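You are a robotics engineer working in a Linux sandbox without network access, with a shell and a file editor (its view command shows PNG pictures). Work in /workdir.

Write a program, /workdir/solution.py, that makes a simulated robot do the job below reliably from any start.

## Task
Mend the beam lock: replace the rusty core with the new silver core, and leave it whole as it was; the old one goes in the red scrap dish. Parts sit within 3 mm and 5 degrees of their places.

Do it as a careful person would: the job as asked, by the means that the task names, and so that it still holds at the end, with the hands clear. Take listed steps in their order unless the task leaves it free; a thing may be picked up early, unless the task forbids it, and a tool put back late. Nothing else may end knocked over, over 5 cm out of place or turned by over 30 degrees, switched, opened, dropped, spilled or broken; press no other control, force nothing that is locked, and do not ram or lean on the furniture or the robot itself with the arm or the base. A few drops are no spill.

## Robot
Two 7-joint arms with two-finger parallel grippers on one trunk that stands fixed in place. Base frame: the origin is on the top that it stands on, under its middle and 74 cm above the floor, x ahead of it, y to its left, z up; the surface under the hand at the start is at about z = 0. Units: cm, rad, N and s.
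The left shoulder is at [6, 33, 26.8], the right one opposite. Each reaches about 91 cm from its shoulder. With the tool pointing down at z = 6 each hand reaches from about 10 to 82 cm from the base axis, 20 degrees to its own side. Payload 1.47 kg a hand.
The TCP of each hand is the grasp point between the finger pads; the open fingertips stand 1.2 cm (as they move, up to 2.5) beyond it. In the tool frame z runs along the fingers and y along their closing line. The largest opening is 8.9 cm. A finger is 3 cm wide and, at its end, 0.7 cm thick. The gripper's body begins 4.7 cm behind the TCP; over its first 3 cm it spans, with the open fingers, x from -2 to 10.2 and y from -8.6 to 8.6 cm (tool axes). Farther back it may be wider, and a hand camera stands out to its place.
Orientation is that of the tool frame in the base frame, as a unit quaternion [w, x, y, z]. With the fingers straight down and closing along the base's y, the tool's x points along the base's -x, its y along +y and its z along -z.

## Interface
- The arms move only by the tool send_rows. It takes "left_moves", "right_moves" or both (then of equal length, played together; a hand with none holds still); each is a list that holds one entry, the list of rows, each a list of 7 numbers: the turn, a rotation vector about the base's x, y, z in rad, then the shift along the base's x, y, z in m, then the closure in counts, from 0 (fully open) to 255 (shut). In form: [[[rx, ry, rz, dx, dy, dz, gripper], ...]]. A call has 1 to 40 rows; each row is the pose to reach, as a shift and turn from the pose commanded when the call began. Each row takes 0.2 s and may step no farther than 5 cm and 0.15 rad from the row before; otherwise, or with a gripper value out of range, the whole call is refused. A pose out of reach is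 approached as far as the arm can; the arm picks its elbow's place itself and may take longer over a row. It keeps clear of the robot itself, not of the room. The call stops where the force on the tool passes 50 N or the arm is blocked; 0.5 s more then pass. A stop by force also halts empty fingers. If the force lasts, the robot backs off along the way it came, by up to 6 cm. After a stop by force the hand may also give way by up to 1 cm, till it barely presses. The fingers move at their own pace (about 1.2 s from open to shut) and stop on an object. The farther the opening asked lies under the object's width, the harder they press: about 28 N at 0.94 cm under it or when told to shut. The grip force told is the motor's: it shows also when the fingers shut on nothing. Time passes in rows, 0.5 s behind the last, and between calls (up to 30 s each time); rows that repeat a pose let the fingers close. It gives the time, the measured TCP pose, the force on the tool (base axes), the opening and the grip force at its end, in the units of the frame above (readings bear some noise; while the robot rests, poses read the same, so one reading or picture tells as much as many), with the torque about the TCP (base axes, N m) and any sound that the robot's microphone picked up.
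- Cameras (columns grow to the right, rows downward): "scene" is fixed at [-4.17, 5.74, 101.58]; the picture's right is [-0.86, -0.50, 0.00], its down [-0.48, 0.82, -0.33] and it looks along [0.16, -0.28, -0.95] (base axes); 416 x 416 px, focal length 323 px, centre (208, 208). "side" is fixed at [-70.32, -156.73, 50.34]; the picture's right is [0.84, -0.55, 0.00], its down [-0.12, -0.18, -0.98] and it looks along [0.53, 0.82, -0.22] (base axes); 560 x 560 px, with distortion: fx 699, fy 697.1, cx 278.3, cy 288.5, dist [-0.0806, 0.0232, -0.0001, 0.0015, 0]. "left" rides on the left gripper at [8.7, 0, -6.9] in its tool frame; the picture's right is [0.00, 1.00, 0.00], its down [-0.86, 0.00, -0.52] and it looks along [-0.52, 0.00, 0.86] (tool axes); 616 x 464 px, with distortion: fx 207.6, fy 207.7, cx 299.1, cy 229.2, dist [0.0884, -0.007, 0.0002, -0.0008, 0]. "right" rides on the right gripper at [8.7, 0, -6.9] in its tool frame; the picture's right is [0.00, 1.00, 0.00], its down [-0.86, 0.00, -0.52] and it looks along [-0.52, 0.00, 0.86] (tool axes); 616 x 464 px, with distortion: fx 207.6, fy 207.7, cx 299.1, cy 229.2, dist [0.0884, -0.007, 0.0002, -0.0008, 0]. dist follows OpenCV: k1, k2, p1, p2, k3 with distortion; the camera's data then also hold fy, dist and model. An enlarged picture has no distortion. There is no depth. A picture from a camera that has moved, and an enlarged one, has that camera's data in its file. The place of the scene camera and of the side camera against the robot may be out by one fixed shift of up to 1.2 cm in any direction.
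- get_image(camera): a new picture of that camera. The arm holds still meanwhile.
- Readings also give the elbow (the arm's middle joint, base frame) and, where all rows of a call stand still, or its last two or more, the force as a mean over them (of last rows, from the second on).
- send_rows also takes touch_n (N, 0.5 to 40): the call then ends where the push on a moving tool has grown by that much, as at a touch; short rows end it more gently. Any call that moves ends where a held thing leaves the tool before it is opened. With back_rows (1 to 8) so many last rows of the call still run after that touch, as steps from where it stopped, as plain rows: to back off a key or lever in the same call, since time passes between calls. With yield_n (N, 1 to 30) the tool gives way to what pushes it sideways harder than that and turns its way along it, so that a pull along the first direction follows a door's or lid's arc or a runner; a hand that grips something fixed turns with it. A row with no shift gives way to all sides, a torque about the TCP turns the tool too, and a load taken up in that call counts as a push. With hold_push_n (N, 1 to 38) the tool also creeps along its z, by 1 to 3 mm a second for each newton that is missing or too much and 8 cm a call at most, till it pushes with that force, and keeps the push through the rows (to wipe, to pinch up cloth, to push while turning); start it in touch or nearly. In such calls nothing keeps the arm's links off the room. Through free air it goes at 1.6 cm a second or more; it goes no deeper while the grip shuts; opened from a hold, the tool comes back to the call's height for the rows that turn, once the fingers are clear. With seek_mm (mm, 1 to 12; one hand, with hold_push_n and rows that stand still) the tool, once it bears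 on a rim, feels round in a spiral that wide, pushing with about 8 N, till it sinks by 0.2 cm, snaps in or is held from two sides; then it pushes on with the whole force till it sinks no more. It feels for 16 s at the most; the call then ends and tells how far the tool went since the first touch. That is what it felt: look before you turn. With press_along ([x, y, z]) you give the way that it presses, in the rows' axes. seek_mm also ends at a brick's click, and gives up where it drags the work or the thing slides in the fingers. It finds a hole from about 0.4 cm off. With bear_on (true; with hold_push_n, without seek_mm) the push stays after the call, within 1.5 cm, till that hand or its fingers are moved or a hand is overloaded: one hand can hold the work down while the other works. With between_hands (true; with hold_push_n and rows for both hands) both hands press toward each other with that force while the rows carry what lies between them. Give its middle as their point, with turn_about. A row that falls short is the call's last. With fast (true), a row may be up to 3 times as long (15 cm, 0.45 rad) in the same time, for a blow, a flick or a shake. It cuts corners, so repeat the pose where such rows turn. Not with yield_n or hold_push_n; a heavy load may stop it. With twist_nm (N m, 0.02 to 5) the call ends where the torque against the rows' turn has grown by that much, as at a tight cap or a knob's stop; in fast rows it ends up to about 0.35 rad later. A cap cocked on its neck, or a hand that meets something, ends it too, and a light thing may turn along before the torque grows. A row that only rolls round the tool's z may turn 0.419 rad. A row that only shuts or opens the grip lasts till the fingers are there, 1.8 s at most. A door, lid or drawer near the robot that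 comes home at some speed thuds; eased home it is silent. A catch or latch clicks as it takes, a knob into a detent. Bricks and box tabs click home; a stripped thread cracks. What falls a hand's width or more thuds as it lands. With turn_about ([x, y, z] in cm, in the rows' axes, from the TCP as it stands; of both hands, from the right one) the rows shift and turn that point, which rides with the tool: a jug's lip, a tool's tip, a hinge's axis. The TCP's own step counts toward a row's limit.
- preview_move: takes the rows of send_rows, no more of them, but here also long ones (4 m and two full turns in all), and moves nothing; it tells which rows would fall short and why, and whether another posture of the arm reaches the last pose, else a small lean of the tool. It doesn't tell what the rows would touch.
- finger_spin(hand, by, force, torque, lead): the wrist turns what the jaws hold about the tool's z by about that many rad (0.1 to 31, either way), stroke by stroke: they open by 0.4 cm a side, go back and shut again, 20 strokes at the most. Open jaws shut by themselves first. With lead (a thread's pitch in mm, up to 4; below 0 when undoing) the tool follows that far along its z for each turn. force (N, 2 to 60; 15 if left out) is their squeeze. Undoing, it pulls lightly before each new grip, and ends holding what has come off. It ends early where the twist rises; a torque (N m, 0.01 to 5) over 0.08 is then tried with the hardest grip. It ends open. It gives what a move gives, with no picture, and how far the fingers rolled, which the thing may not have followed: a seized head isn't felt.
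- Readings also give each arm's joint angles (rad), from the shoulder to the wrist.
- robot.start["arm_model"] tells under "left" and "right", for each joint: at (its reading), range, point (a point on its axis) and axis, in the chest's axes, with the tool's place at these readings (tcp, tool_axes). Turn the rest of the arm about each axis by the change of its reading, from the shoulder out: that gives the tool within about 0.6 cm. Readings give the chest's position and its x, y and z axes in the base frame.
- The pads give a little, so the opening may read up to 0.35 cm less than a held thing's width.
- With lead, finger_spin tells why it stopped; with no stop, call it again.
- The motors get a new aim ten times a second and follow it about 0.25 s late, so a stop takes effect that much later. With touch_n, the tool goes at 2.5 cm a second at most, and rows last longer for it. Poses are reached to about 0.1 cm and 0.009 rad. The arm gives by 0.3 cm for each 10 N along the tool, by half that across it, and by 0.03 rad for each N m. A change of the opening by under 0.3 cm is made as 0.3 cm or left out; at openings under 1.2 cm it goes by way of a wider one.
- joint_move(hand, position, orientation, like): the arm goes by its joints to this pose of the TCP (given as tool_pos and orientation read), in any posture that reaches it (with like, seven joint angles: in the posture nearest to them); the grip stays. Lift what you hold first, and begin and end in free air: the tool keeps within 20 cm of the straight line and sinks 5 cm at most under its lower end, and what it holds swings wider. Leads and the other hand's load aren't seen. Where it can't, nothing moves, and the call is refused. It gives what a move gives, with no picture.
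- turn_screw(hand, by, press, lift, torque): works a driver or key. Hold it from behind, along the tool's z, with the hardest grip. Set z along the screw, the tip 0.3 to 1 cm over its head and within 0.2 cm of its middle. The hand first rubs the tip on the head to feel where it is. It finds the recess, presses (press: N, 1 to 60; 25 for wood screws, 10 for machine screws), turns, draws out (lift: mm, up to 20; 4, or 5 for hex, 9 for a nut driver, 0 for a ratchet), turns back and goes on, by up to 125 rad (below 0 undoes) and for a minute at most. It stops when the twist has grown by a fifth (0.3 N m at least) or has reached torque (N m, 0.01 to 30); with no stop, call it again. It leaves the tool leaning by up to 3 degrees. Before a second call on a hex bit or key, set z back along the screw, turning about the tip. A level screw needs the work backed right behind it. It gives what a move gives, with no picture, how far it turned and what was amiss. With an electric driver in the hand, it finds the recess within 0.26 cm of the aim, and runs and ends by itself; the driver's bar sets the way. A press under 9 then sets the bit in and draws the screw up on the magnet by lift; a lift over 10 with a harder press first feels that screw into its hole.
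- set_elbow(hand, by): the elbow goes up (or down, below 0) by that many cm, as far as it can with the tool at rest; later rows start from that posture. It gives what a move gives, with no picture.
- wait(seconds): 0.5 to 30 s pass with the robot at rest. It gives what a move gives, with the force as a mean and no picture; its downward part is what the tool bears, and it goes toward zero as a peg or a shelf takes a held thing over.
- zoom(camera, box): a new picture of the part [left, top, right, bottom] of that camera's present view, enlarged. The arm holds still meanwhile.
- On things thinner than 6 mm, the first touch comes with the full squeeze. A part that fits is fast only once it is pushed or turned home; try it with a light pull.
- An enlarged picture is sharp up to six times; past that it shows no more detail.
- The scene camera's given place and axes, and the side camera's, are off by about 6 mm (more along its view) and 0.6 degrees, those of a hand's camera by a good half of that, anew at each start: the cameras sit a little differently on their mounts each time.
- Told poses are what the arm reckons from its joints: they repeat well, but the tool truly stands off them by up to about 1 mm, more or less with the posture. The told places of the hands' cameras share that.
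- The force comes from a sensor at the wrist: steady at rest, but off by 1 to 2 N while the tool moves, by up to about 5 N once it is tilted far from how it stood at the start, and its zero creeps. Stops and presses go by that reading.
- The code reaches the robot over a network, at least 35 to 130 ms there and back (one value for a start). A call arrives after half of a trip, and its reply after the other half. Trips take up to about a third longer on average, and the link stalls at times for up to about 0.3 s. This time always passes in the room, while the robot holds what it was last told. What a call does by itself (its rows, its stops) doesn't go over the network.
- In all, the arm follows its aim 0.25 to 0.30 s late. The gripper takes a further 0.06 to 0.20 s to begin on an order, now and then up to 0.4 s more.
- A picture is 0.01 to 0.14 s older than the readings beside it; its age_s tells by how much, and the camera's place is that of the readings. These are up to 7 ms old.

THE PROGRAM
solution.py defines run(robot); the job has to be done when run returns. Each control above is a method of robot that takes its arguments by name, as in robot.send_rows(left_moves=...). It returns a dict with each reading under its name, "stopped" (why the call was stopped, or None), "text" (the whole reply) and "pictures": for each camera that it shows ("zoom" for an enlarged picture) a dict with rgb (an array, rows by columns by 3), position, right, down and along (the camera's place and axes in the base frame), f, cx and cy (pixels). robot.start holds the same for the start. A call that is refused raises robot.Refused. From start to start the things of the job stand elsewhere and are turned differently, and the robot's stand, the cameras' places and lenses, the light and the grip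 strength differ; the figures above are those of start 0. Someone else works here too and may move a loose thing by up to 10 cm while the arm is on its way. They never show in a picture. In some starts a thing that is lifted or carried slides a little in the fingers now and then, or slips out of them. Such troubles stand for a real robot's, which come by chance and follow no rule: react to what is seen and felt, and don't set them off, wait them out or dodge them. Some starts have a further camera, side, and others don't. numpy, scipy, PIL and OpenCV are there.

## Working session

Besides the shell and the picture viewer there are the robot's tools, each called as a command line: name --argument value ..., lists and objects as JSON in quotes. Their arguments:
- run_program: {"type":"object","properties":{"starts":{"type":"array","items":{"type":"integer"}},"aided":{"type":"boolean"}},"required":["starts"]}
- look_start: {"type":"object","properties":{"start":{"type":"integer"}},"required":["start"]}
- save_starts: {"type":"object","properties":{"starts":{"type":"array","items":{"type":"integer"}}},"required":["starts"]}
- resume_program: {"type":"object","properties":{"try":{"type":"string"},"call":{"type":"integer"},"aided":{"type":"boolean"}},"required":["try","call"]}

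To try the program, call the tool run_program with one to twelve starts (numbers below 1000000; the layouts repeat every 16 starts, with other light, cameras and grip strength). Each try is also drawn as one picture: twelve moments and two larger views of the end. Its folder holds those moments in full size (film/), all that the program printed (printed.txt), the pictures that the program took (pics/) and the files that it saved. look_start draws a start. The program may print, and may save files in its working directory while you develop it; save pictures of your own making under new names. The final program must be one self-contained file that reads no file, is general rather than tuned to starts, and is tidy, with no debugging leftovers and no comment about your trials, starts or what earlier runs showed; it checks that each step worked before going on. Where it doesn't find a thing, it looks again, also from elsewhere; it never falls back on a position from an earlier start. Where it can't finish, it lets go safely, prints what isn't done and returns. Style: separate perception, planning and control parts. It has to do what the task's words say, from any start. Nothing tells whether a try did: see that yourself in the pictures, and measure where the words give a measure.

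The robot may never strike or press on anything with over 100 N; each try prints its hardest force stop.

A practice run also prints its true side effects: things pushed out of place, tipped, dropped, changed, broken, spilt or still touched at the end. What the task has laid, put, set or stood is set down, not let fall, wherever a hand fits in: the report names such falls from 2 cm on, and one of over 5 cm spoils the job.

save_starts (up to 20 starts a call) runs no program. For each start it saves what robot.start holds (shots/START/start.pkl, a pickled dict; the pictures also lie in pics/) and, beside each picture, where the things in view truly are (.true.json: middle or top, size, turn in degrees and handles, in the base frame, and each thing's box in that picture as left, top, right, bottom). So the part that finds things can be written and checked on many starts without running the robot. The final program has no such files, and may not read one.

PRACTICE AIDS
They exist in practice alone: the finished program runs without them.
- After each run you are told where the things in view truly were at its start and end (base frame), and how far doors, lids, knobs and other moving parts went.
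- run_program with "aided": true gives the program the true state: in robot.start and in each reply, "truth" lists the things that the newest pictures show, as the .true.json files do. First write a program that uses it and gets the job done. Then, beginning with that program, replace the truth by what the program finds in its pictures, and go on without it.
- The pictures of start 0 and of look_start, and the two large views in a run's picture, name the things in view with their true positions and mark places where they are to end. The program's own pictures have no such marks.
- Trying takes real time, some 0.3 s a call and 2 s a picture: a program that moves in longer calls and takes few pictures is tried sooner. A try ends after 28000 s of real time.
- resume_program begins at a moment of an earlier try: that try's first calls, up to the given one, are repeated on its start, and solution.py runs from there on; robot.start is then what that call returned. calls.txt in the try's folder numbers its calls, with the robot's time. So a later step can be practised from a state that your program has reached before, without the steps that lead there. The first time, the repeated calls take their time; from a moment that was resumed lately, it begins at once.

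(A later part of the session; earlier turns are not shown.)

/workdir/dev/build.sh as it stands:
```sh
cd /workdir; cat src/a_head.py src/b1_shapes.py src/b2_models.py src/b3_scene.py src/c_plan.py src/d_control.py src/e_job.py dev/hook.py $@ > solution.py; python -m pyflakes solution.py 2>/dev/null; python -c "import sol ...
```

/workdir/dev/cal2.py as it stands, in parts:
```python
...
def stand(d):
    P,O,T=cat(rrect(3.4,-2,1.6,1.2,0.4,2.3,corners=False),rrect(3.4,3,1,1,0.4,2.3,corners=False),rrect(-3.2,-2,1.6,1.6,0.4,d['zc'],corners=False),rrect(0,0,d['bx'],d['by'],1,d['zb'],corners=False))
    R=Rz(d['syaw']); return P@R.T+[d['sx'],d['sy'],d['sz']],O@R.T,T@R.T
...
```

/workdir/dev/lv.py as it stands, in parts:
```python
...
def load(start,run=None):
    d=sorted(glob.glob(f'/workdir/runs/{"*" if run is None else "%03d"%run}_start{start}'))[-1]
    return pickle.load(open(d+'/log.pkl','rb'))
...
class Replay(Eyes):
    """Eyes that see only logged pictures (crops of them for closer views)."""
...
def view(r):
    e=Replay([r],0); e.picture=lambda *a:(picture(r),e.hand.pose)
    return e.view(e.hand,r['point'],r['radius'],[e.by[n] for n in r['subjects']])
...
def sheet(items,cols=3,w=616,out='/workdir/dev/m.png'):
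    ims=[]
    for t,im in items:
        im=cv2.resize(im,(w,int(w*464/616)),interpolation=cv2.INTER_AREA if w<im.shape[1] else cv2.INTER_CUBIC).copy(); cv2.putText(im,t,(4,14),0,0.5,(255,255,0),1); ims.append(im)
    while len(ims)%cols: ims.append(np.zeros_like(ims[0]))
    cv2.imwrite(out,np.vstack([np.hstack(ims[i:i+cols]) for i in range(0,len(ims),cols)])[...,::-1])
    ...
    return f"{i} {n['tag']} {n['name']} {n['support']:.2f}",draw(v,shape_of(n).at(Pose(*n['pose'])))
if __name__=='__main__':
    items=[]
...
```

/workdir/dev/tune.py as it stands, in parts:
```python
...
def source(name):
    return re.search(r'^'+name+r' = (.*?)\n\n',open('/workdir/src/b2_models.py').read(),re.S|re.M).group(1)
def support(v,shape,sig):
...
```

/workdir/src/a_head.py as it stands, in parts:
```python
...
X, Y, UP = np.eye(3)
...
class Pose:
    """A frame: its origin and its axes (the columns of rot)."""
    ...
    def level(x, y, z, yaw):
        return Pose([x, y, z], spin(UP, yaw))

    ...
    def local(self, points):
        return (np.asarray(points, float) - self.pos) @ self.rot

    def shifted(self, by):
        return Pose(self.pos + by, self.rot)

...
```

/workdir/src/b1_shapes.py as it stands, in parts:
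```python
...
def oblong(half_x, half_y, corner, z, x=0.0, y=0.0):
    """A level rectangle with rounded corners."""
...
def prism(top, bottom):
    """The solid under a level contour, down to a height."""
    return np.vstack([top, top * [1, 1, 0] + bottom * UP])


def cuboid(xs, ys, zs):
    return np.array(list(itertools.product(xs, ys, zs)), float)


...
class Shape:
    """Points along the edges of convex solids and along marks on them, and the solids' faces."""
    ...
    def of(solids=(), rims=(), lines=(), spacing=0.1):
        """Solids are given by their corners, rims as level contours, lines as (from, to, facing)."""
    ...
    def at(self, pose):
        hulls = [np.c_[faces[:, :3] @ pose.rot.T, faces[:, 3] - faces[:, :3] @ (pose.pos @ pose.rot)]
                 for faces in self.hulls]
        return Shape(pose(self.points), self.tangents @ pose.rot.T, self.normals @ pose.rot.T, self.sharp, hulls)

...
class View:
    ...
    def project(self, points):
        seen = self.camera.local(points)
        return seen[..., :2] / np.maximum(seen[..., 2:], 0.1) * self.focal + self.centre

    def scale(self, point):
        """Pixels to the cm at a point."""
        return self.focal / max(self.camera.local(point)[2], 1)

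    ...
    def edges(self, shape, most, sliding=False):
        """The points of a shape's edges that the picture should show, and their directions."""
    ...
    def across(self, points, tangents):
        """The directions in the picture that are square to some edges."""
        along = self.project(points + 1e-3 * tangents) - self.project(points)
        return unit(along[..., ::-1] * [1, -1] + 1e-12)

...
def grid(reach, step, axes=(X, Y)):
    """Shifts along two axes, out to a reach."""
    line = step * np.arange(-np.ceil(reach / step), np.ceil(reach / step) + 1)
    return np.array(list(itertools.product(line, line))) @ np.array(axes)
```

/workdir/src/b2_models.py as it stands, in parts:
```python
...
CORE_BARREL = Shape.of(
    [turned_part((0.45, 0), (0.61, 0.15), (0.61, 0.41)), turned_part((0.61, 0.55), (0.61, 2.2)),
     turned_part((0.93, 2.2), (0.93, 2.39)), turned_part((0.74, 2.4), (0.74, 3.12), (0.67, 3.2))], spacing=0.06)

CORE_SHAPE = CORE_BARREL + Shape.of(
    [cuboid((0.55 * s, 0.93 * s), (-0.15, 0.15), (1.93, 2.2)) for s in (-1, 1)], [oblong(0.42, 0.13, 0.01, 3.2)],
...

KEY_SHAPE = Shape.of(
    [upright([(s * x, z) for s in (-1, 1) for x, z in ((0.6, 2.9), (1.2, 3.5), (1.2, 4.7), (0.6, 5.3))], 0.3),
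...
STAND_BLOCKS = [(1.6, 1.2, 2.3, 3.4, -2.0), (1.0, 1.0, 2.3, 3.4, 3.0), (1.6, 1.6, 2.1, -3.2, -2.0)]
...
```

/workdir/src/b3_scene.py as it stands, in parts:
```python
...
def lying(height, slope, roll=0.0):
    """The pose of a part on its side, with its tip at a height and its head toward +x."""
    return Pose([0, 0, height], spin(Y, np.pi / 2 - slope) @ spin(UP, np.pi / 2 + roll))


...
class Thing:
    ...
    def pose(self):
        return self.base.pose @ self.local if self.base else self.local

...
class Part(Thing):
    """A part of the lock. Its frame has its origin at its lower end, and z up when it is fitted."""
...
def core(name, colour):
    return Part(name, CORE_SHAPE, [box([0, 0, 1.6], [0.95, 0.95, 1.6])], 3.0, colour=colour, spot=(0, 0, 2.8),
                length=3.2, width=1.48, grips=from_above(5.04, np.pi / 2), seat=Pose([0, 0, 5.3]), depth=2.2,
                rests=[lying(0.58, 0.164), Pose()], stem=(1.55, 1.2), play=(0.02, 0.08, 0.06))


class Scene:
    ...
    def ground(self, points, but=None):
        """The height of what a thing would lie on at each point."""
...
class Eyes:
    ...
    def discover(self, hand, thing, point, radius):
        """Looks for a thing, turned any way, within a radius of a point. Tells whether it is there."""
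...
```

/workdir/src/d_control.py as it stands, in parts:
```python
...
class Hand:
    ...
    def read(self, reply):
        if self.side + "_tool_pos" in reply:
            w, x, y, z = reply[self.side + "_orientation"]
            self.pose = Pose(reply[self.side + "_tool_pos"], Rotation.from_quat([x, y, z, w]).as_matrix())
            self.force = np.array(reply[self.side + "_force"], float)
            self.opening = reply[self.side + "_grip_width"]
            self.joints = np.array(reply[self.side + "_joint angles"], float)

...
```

View /workdir/dev/m.png

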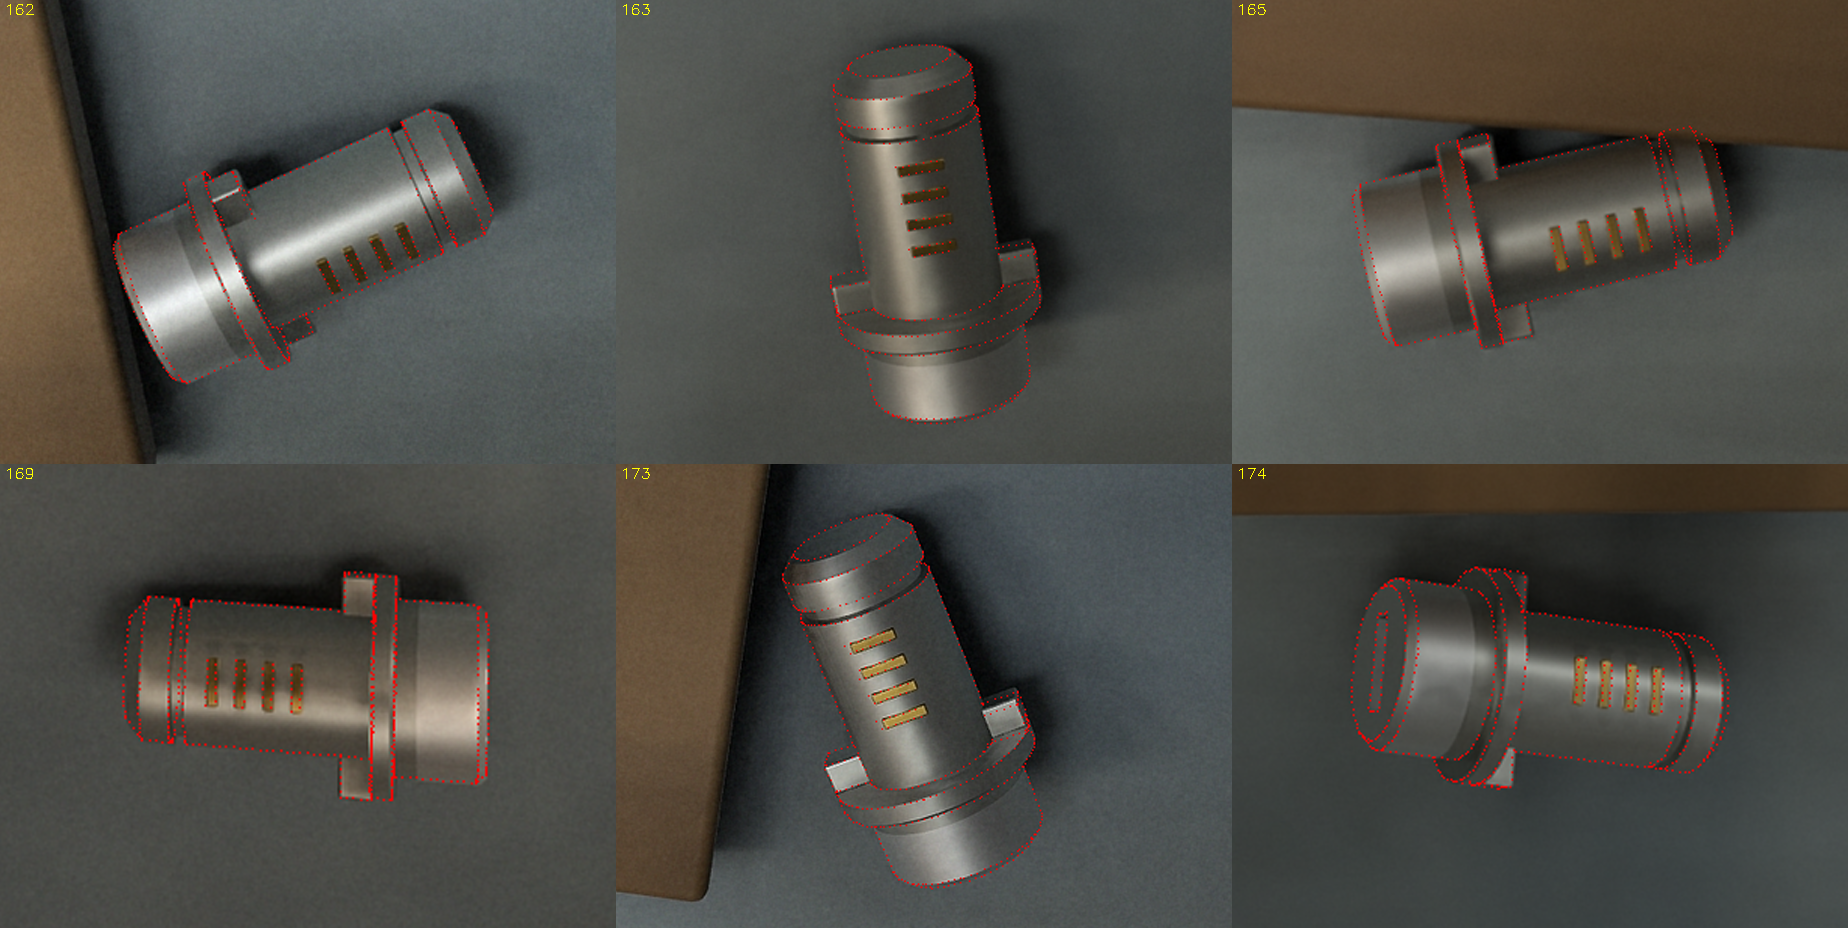

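```bash
cd /workdir; python - <<'EOF'
s=open('src/b2_models.py').read()
a=s.index('CORE_SHAPE ='); b=s.index('KEY_SHAPE =')
s=s[:a]+'''WAFER = np.array([[-0.21, 0.61, 0], [0.21, 0.61, 0], [0.21, 0.61, 0.09], [-0.21, 0.61, 0.09]])

CORE_SHAPE = CORE_BARREL + Shape.of(
    [cuboid((0.55 * s, 0.94 * s), (-0.15, 0.15), (1.92, 2.2)) for s in (-1, 1)], [oblong(0.42, 0.13, 0.01, 3.2)],
    [(*WAFER[[k - 1, k]] * [1, s, 1] + z * UP, s * Y)
     for s in (-1, 1) for z in (0.745, 0.995, 1.245, 1.495) for k in range(4)], spacing=0.06)

'''+s[b:]
s=s.replace('''    return Part(name, CORE_SHAPE''','''    return Part(name, CORE_SHAPE''')
open('src/b2_models.py','w').write(s)
s=open('src/b3_scene.py').read()
s=s.replace('3.0, colour=colour, spot=(0, 0, 2.8),','3.0, CORE_BARREL, colour, (0, 0, 2.8),').replace('lying(0.58, 0.164)','lying(0.6, 0.164)')
open('src/b3_scene.py','w').write(s)
EOF
cat > dev/t4.py <<'EOF'
from lv import *
import lv
P=pickle.load(open('dev/cores.pkl','rb')); it=[]
for s in range(160,176):
    L=load(s); e=Replay(L,4); N=[]; tr=Pose(*P[s])
    lv.note=lambda tag,h,t,v,p,sup: N.append(f"{tag[9:]}/{sup:.2f}({np.linalg.norm((p([0,0,1.6])-tr([0,0,1.6]))[:2]):.1f},{np.degrees(np.arccos(min(1,p.rot[:,2]@tr.rot[:,2]))):.0f})")
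    t0=time.time(); ok=e.discover(e.hand,e.scene.new_core,e.scene.stand.pose.pos,12)
    print(s,ok,'%.1f'%(time.time()-t0),*N)
    it.append((str(s),view(L[4]).rgb))
sheet(it[:6],3,616)
EOF
python dev/t4.py
```

```text
160 False 2.8 0.52/0.37(18.9,149) 0.51/0.38(13.3,75) 0.51/0.36(20.7,68) 0.50/0.41(13.2,71) 0.50/0.31(12.1,82)
161 True 2.5 0.61/0.46(11.4,153) 0.56/0.43(11.0,75) 0.56/0.51(11.6,155) 0.56/0.47(11.7,102) 0.55/0.45(11.3,146)
162 False 2.7 0.57/0.41(11.7,73) 0.56/0.30(7.1,78) 0.55/0.29(7.9,85) 0.55/0.28(7.7,83) 0.54/0.26(7.5,75)
163 True 2.6 0.57/0.46(10.1,33) 0.52/0.40(15.9,32) 0.51/0.52(15.8,32) 0.50/0.39(15.1,39) 0.50/0.29(0.7,96)
164 True 2.9 0.57/0.47(13.1,110) 0.54/0.52(0.8,79) 0.53/0.49(0.8,80) 0.52/0.52(0.8,80) 0.52/0.47(1.1,80)
165 False 2.7 0.60/0.32(5.8,79) 0.58/0.32(5.5,83) 0.58/0.36(5.6,67) 0.52/0.42(5.9,14) 0.51/0.34(5.5,64)
166 False 2.6 0.48/0.43(6.3,146) 0.48/0.43(1.4,81) 0.48/0.40(1.4,81) 0.47/0.43(1.4,81) 0.47/0.43(1.4,81)
167 False 2.8 0.54/0.39(14.6,100) 0.52/0.31(8.9,152) 0.52/0.39(9.1,157) 0.52/0.46(5.1,66) 0.51/0.32(8.1,78)
168 False 2.8 0.56/0.42(8.6,27) 0.56/0.42(8.3,53) 0.53/0.33(8.2,79) 0.53/0.33(8.3,68) 0.53/0.35(14.9,46)
169 False 2.5 0.56/0.36(20.5,94) 0.53/0.42(20.5,88) 0.51/0.43(21.2,83) 0.50/0.43(21.1,82) 0.50/0.46(21.2,81)
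170 True 2.5 0.62/0.41(11.5,156) 0.52/0.41(18.7,64) 0.52/0.62(11.4,159) 0.51/0.53(2.1,96) 0.50/0.41(19.0,69)
171 False 2.7 0.52/0.35(3.2,89) 0.50/0.28(3.1,78) 0.49/0.29(3.1,78) 0.49/0.26(3.1,78) 0.49/0.31(3.2,75)
172 False 2.9 0.55/0.26(11.2,72) 0.54/0.26(11.5,77) 0.53/0.19(11.3,79) 0.53/0.19(11.2,77) 0.52/0.47(14.4,108)
173 True 2.9 0.58/0.42(11.4,31) 0.57/0.52(11.4,31) 0.57/0.49(11.5,32) 0.54/0.62(9.0,31) 0.53/0.42(18.4,123)
174 True 2.7 0.55/0.37(0.8,100) 0.52/0.34(19.8,57) 0.52/0.33(19.1,61) 0.50/0.61(0.2,1) 0.49/0.43(1.2,80)
175 False 3.1 0.55/0.34(1.0,95) 0.53/0.43(13.0,104) 0.52/0.31(9.0,79) 0.52/0.32(4.9,36) 0.51/0.26(18.7,30)
```

View /workdir/dev/m.png

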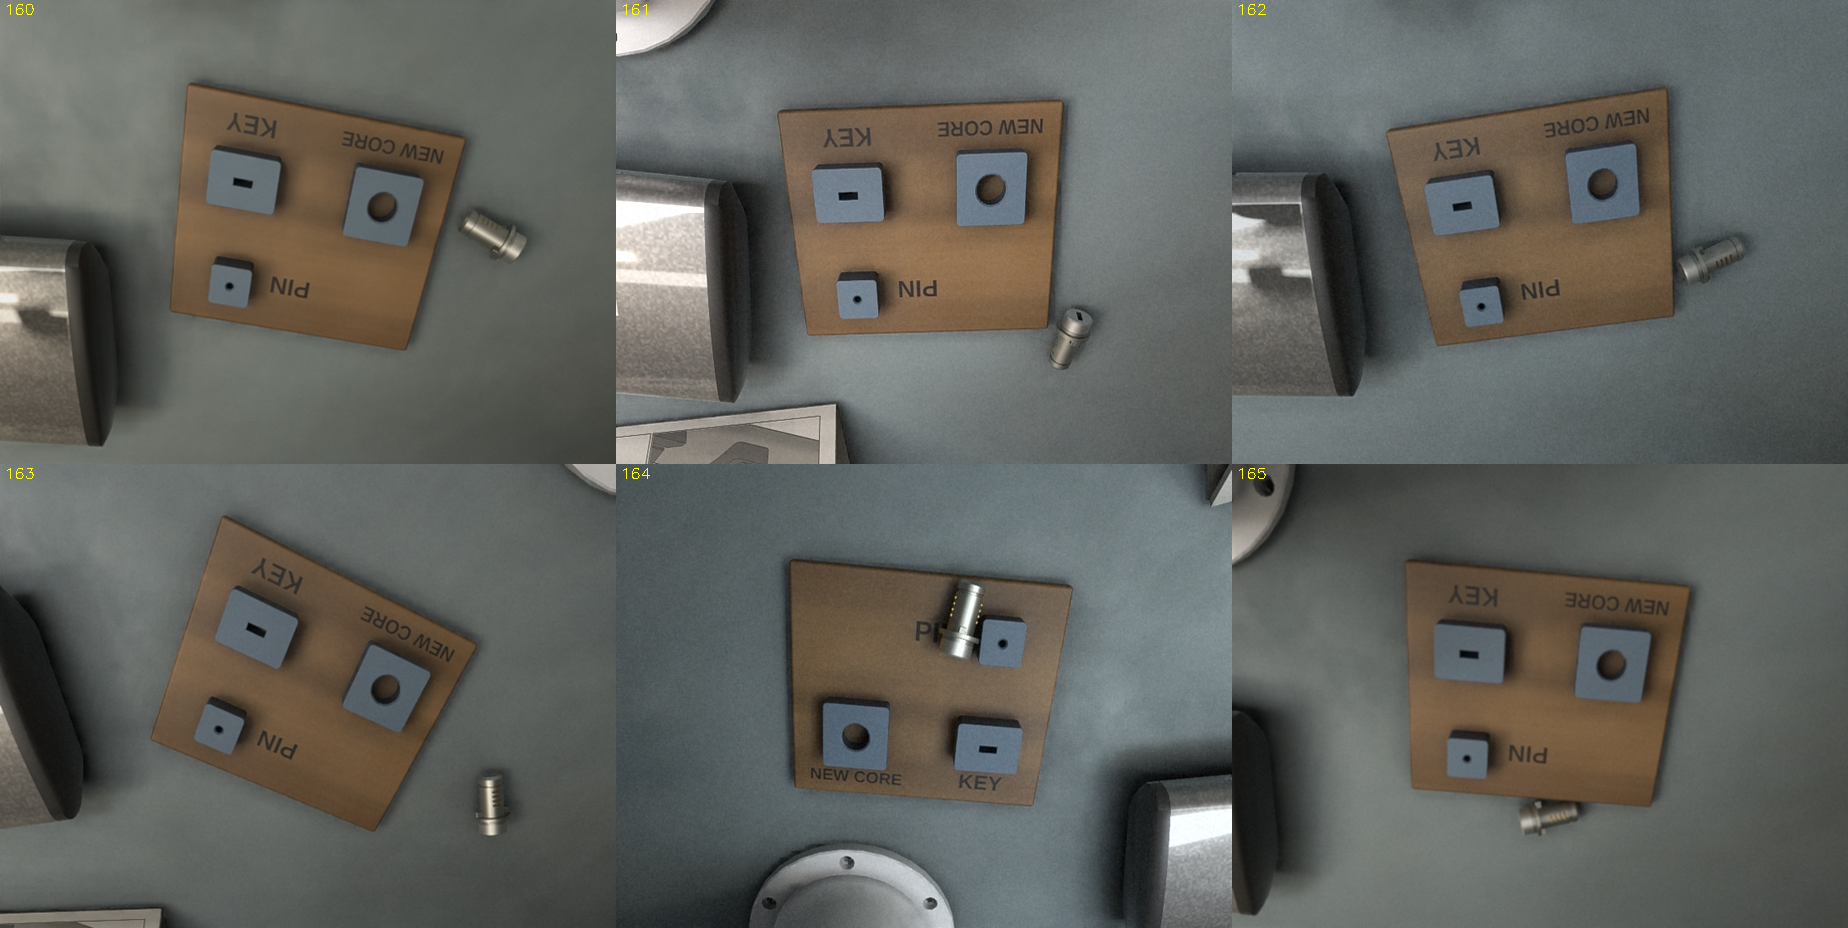

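```bash
cd /workdir; cat > dev/t5.py <<'EOF'
from lv import *
P=pickle.load(open('dev/cores.pkl','rb'))
def maps_of(view,shrink,EDGE,fine):
    lv_=view.levels
    small=lv_ if fine else cv2.resize(lv_,None,fx=1/shrink,fy=1/shrink,interpolation=cv2.INTER_AREA)
    dx,dy=(cv2.Sobel(small,cv2.CV_32F,1-k,k,scale=1/8) for k in (0,1))
    sl=[np.linalg.norm(dx*np.cos(a)+dy*np.sin(a),axis=2)/3**.5 for a in np.arange(8)*np.pi/8]
    M=[]
    for k in range(8):
        c=np.maximum(sl[k]-1.5*sl[k-4],0); c=c**2/(c**2+EDGE**2)
        if fine: c=cv2.resize(cv2.dilate(c,np.ones((3,3))),None,fx=1/shrink,fy=1/shrink,interpolation=cv2.INTER_AREA)
        M.append(np.pad((c+cv2.dilate(c,np.ones((3,3))))/2,1,constant_values=0.2))
    return np.array(M)
def run(EDGE,fine,cell,comb,mask,shape=CORE_BARREL,step=0.22,count=40):
  out=[]
  for s in range(160,176):
    L=load(s); e=Replay(L,4); v=view(L[4]); tr=Pose(*P[s]); sc=e.scene; point=sc.stand.pose.pos
    shifts=grid(12,step)+[point[0],point[1],0]; shifts[:,2]=sc.ground(shifts); shifts=shifts[shifts[:,2]<1]
    shrink=max(1,.5*step*v.scale(point)); M=maps_of(v,shrink,EDGE,fine); _,h,w=M.shape
    busy=cv2.blur(M.max(0),(9,9)); px=np.clip(((v.project(shifts+.8*UP)+.5)/shrink+1).astype(int),0,[w-1,h-1]); shifts=shifts[busy[px[:,1],px[:,0]]>0.15]
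    if mask:
        v.blockers=[]; p,t=v.edges(Shape.of([prism(oblong(6.47, 5.47, 0.1, 0.87), 0)]+[prism(oblong(a, b, 0.2, top, x, y), 0.9) for a, b, top, x, y in STAND_BLOCKS],spacing=.05).at(sc.stand.pose),9999); a=v.across(p,t); d=np.round(np.arctan2(a[:,1],a[:,0])*8/np.pi).astype(int)%8
        q=((v.project(p)+.5)/shrink+1).astype(int); K=np.zeros_like(M)
        for k in(-1,0,1): K[(d+k)%8,q[:,1],q[:,0]]=1
        K=np.array([cv2.dilate(k,np.ones((5,5))) for k in K]); M=np.where(K>0,np.minimum(M,0.4),M)
    rest=lying(.6,.164); rest=rest.shifted(rest([0,0,1.6])*[-1,-1,0]); found=[]
    patch=np.unique(np.round(shifts/10),axis=0,return_inverse=True)[1].ravel()
    for yaw,k in itertools.product(np.arange(count)*2*np.pi/count,range(patch.max()+1)):
        g=Pose.level(0,0,0,yaw)@rest; some=shifts[patch==k]
        p,t=v.edges(shape.at(g.shifted(some.mean(0))),400,sliding=True); a=v.across(p,t); ang=np.arctan2(a[:,1],a[:,0]); d=np.round(ang*8/np.pi).astype(int)%8
        keep=np.unique(np.c_[np.round(v.project(p)/(cell*shrink)),d//2],axis=0,return_index=True)[1]; p,d,ang=p[keep],d[keep],ang[keep]
        x,y,z=(v.camera.local(p-some.mean(0)).T[:,None].astype('f4')+(some@v.camera.rot).T[:,:,None].astype('f4'))
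        zoom,(l,tp)=np.float32(v.focal/shrink)/z,(v.centre+.5)/shrink+1
        S=M.ravel()[(d*h+np.clip(y*zoom+np.float32(tp),0,h-1).astype('i4'))*w+np.clip(x*zoom+np.float32(l),0,w-1).astype('i4')]
        W=np.cos(ang[:,None]-np.arange(4)*np.pi/4)**8; G=S@(W/W.sum(0)).astype('f4')
        sco={'mean':lambda:S.mean(1),'min':lambda:G.min(1),'mix':lambda:(G.min(1)+S.mean(1))/2}[comb]()
        c=some+g([0,0,1.6]); near=np.linalg.norm((c-tr([0,0,1.6]))[:,:2],axis=1); al=g.rot[:,2]@tr.rot[:,2]
        found.append((sco[(near<.6)&(al>.9)].max(initial=0),sco[near>2].max(initial=0),sco[(near<=2)&(al<.7)].max(initial=0)))
    out.append(np.max(found,0))
  out=np.array(out); m=out[:,0]-out[:,1]; m2=out[:,0]-out[:,2]
  print(EDGE,fine,cell,comb,mask,'true %.2f'%out[:,0].mean(),'far margin',np.sort(m)[:3],'%.2f'%m.mean(),'near',np.sort(m2)[:3],'%.2f'%m2.mean(),flush=True)
if __name__=='__main__':
  for a in [(.03,0,2,'mean',0),(.03,0,2,'min',0),(.015,0,2,'min',0),(.015,0,2,'min',1),(.015,0,2,'mix',1),(.008,0,2,'mix',1),(.01,1,2,'mix',1),(.01,1,2,'mean',1)]: run(*a)
EOF
time python dev/t5.py
```

```text
0.03 0 2 mean 0 true 0.49 far margin [-0.06 -0.05 -0.03] 0.01 near [-0.02 -0.    0.01] 0.04
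0.03 0 2 min 0 true 0.39 far margin [-0.03  0.    0.01] 0.04 near [-0.05 -0.01  0.01] 0.04
0.015 0 2 min 0 true 0.47 far margin [-0.04 -0.03 -0.01] 0.03 near [-0.03 -0.02  0.  ] 0.04
0.015 0 2 min 1 true 0.46 far margin [-0.07 -0.03 -0.01] 0.06 near [-0.07  0.    0.01] 0.04
0.015 0 2 mix 1 true 0.51 far margin [-0.04  0.    0.02] 0.07 near [-0.01  0.01  0.02] 0.06
0.008 0 2 mix 1 true 0.57 far margin [-0.08 -0.05 -0.02] 0.05 near [-0.03 -0.01  0.02] 0.05
0.01 1 2 mix 1 true 0.75 far margin [0.05 0.06 0.09] 0.16 near [0.01 0.07 0.09] 0.13
0.01 1 2 mean 1 true 0.78 far margin [0.05 0.05 0.07] 0.14 near [0.06 0.07 0.07] 0.12
real	2m31.747s
user	2m58.104s
sys	0m0.320s
```

```bash
cd /workdir; cat > dev/t6.py <<'EOF'
from t5 import *
for a in [(.01,1,2,'mix',0),(.015,1,2,'mix',0),(.015,1,2,'mix',1),(.025,1,2,'mix',1),(.015,1,1,'mix',1),(.015,1,3,'mix',1)]: run(*a)
EOF
time python dev/t6.py
```

```text
0.01 1 2 mix 0 true 0.77 far margin [0.09 0.1  0.1 ] 0.16 near [0.07 0.07 0.09] 0.13
0.015 1 2 mix 0 true 0.72 far margin [0.08 0.1  0.12] 0.17 near [0.08 0.08 0.1 ] 0.13
0.015 1 2 mix 1 true 0.70 far margin [0.07 0.09 0.11] 0.19 near [0.01 0.1  0.1 ] 0.14
0.025 1 2 mix 1 true 0.62 far margin [0.08 0.11 0.12] 0.18 near [0.07 0.08 0.1 ] 0.14
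0.015 1 1 mix 1 true 0.70 far margin [0.07 0.08 0.1 ] 0.18 near [0.02 0.08 0.11] 0.14
0.015 1 3 mix 1 true 0.70 far margin [0.08 0.09 0.09] 0.18 near [0.02 0.08 0.08] 0.14
real	2m11.399s
user	2m59.234s
sys	0m0.729s
```

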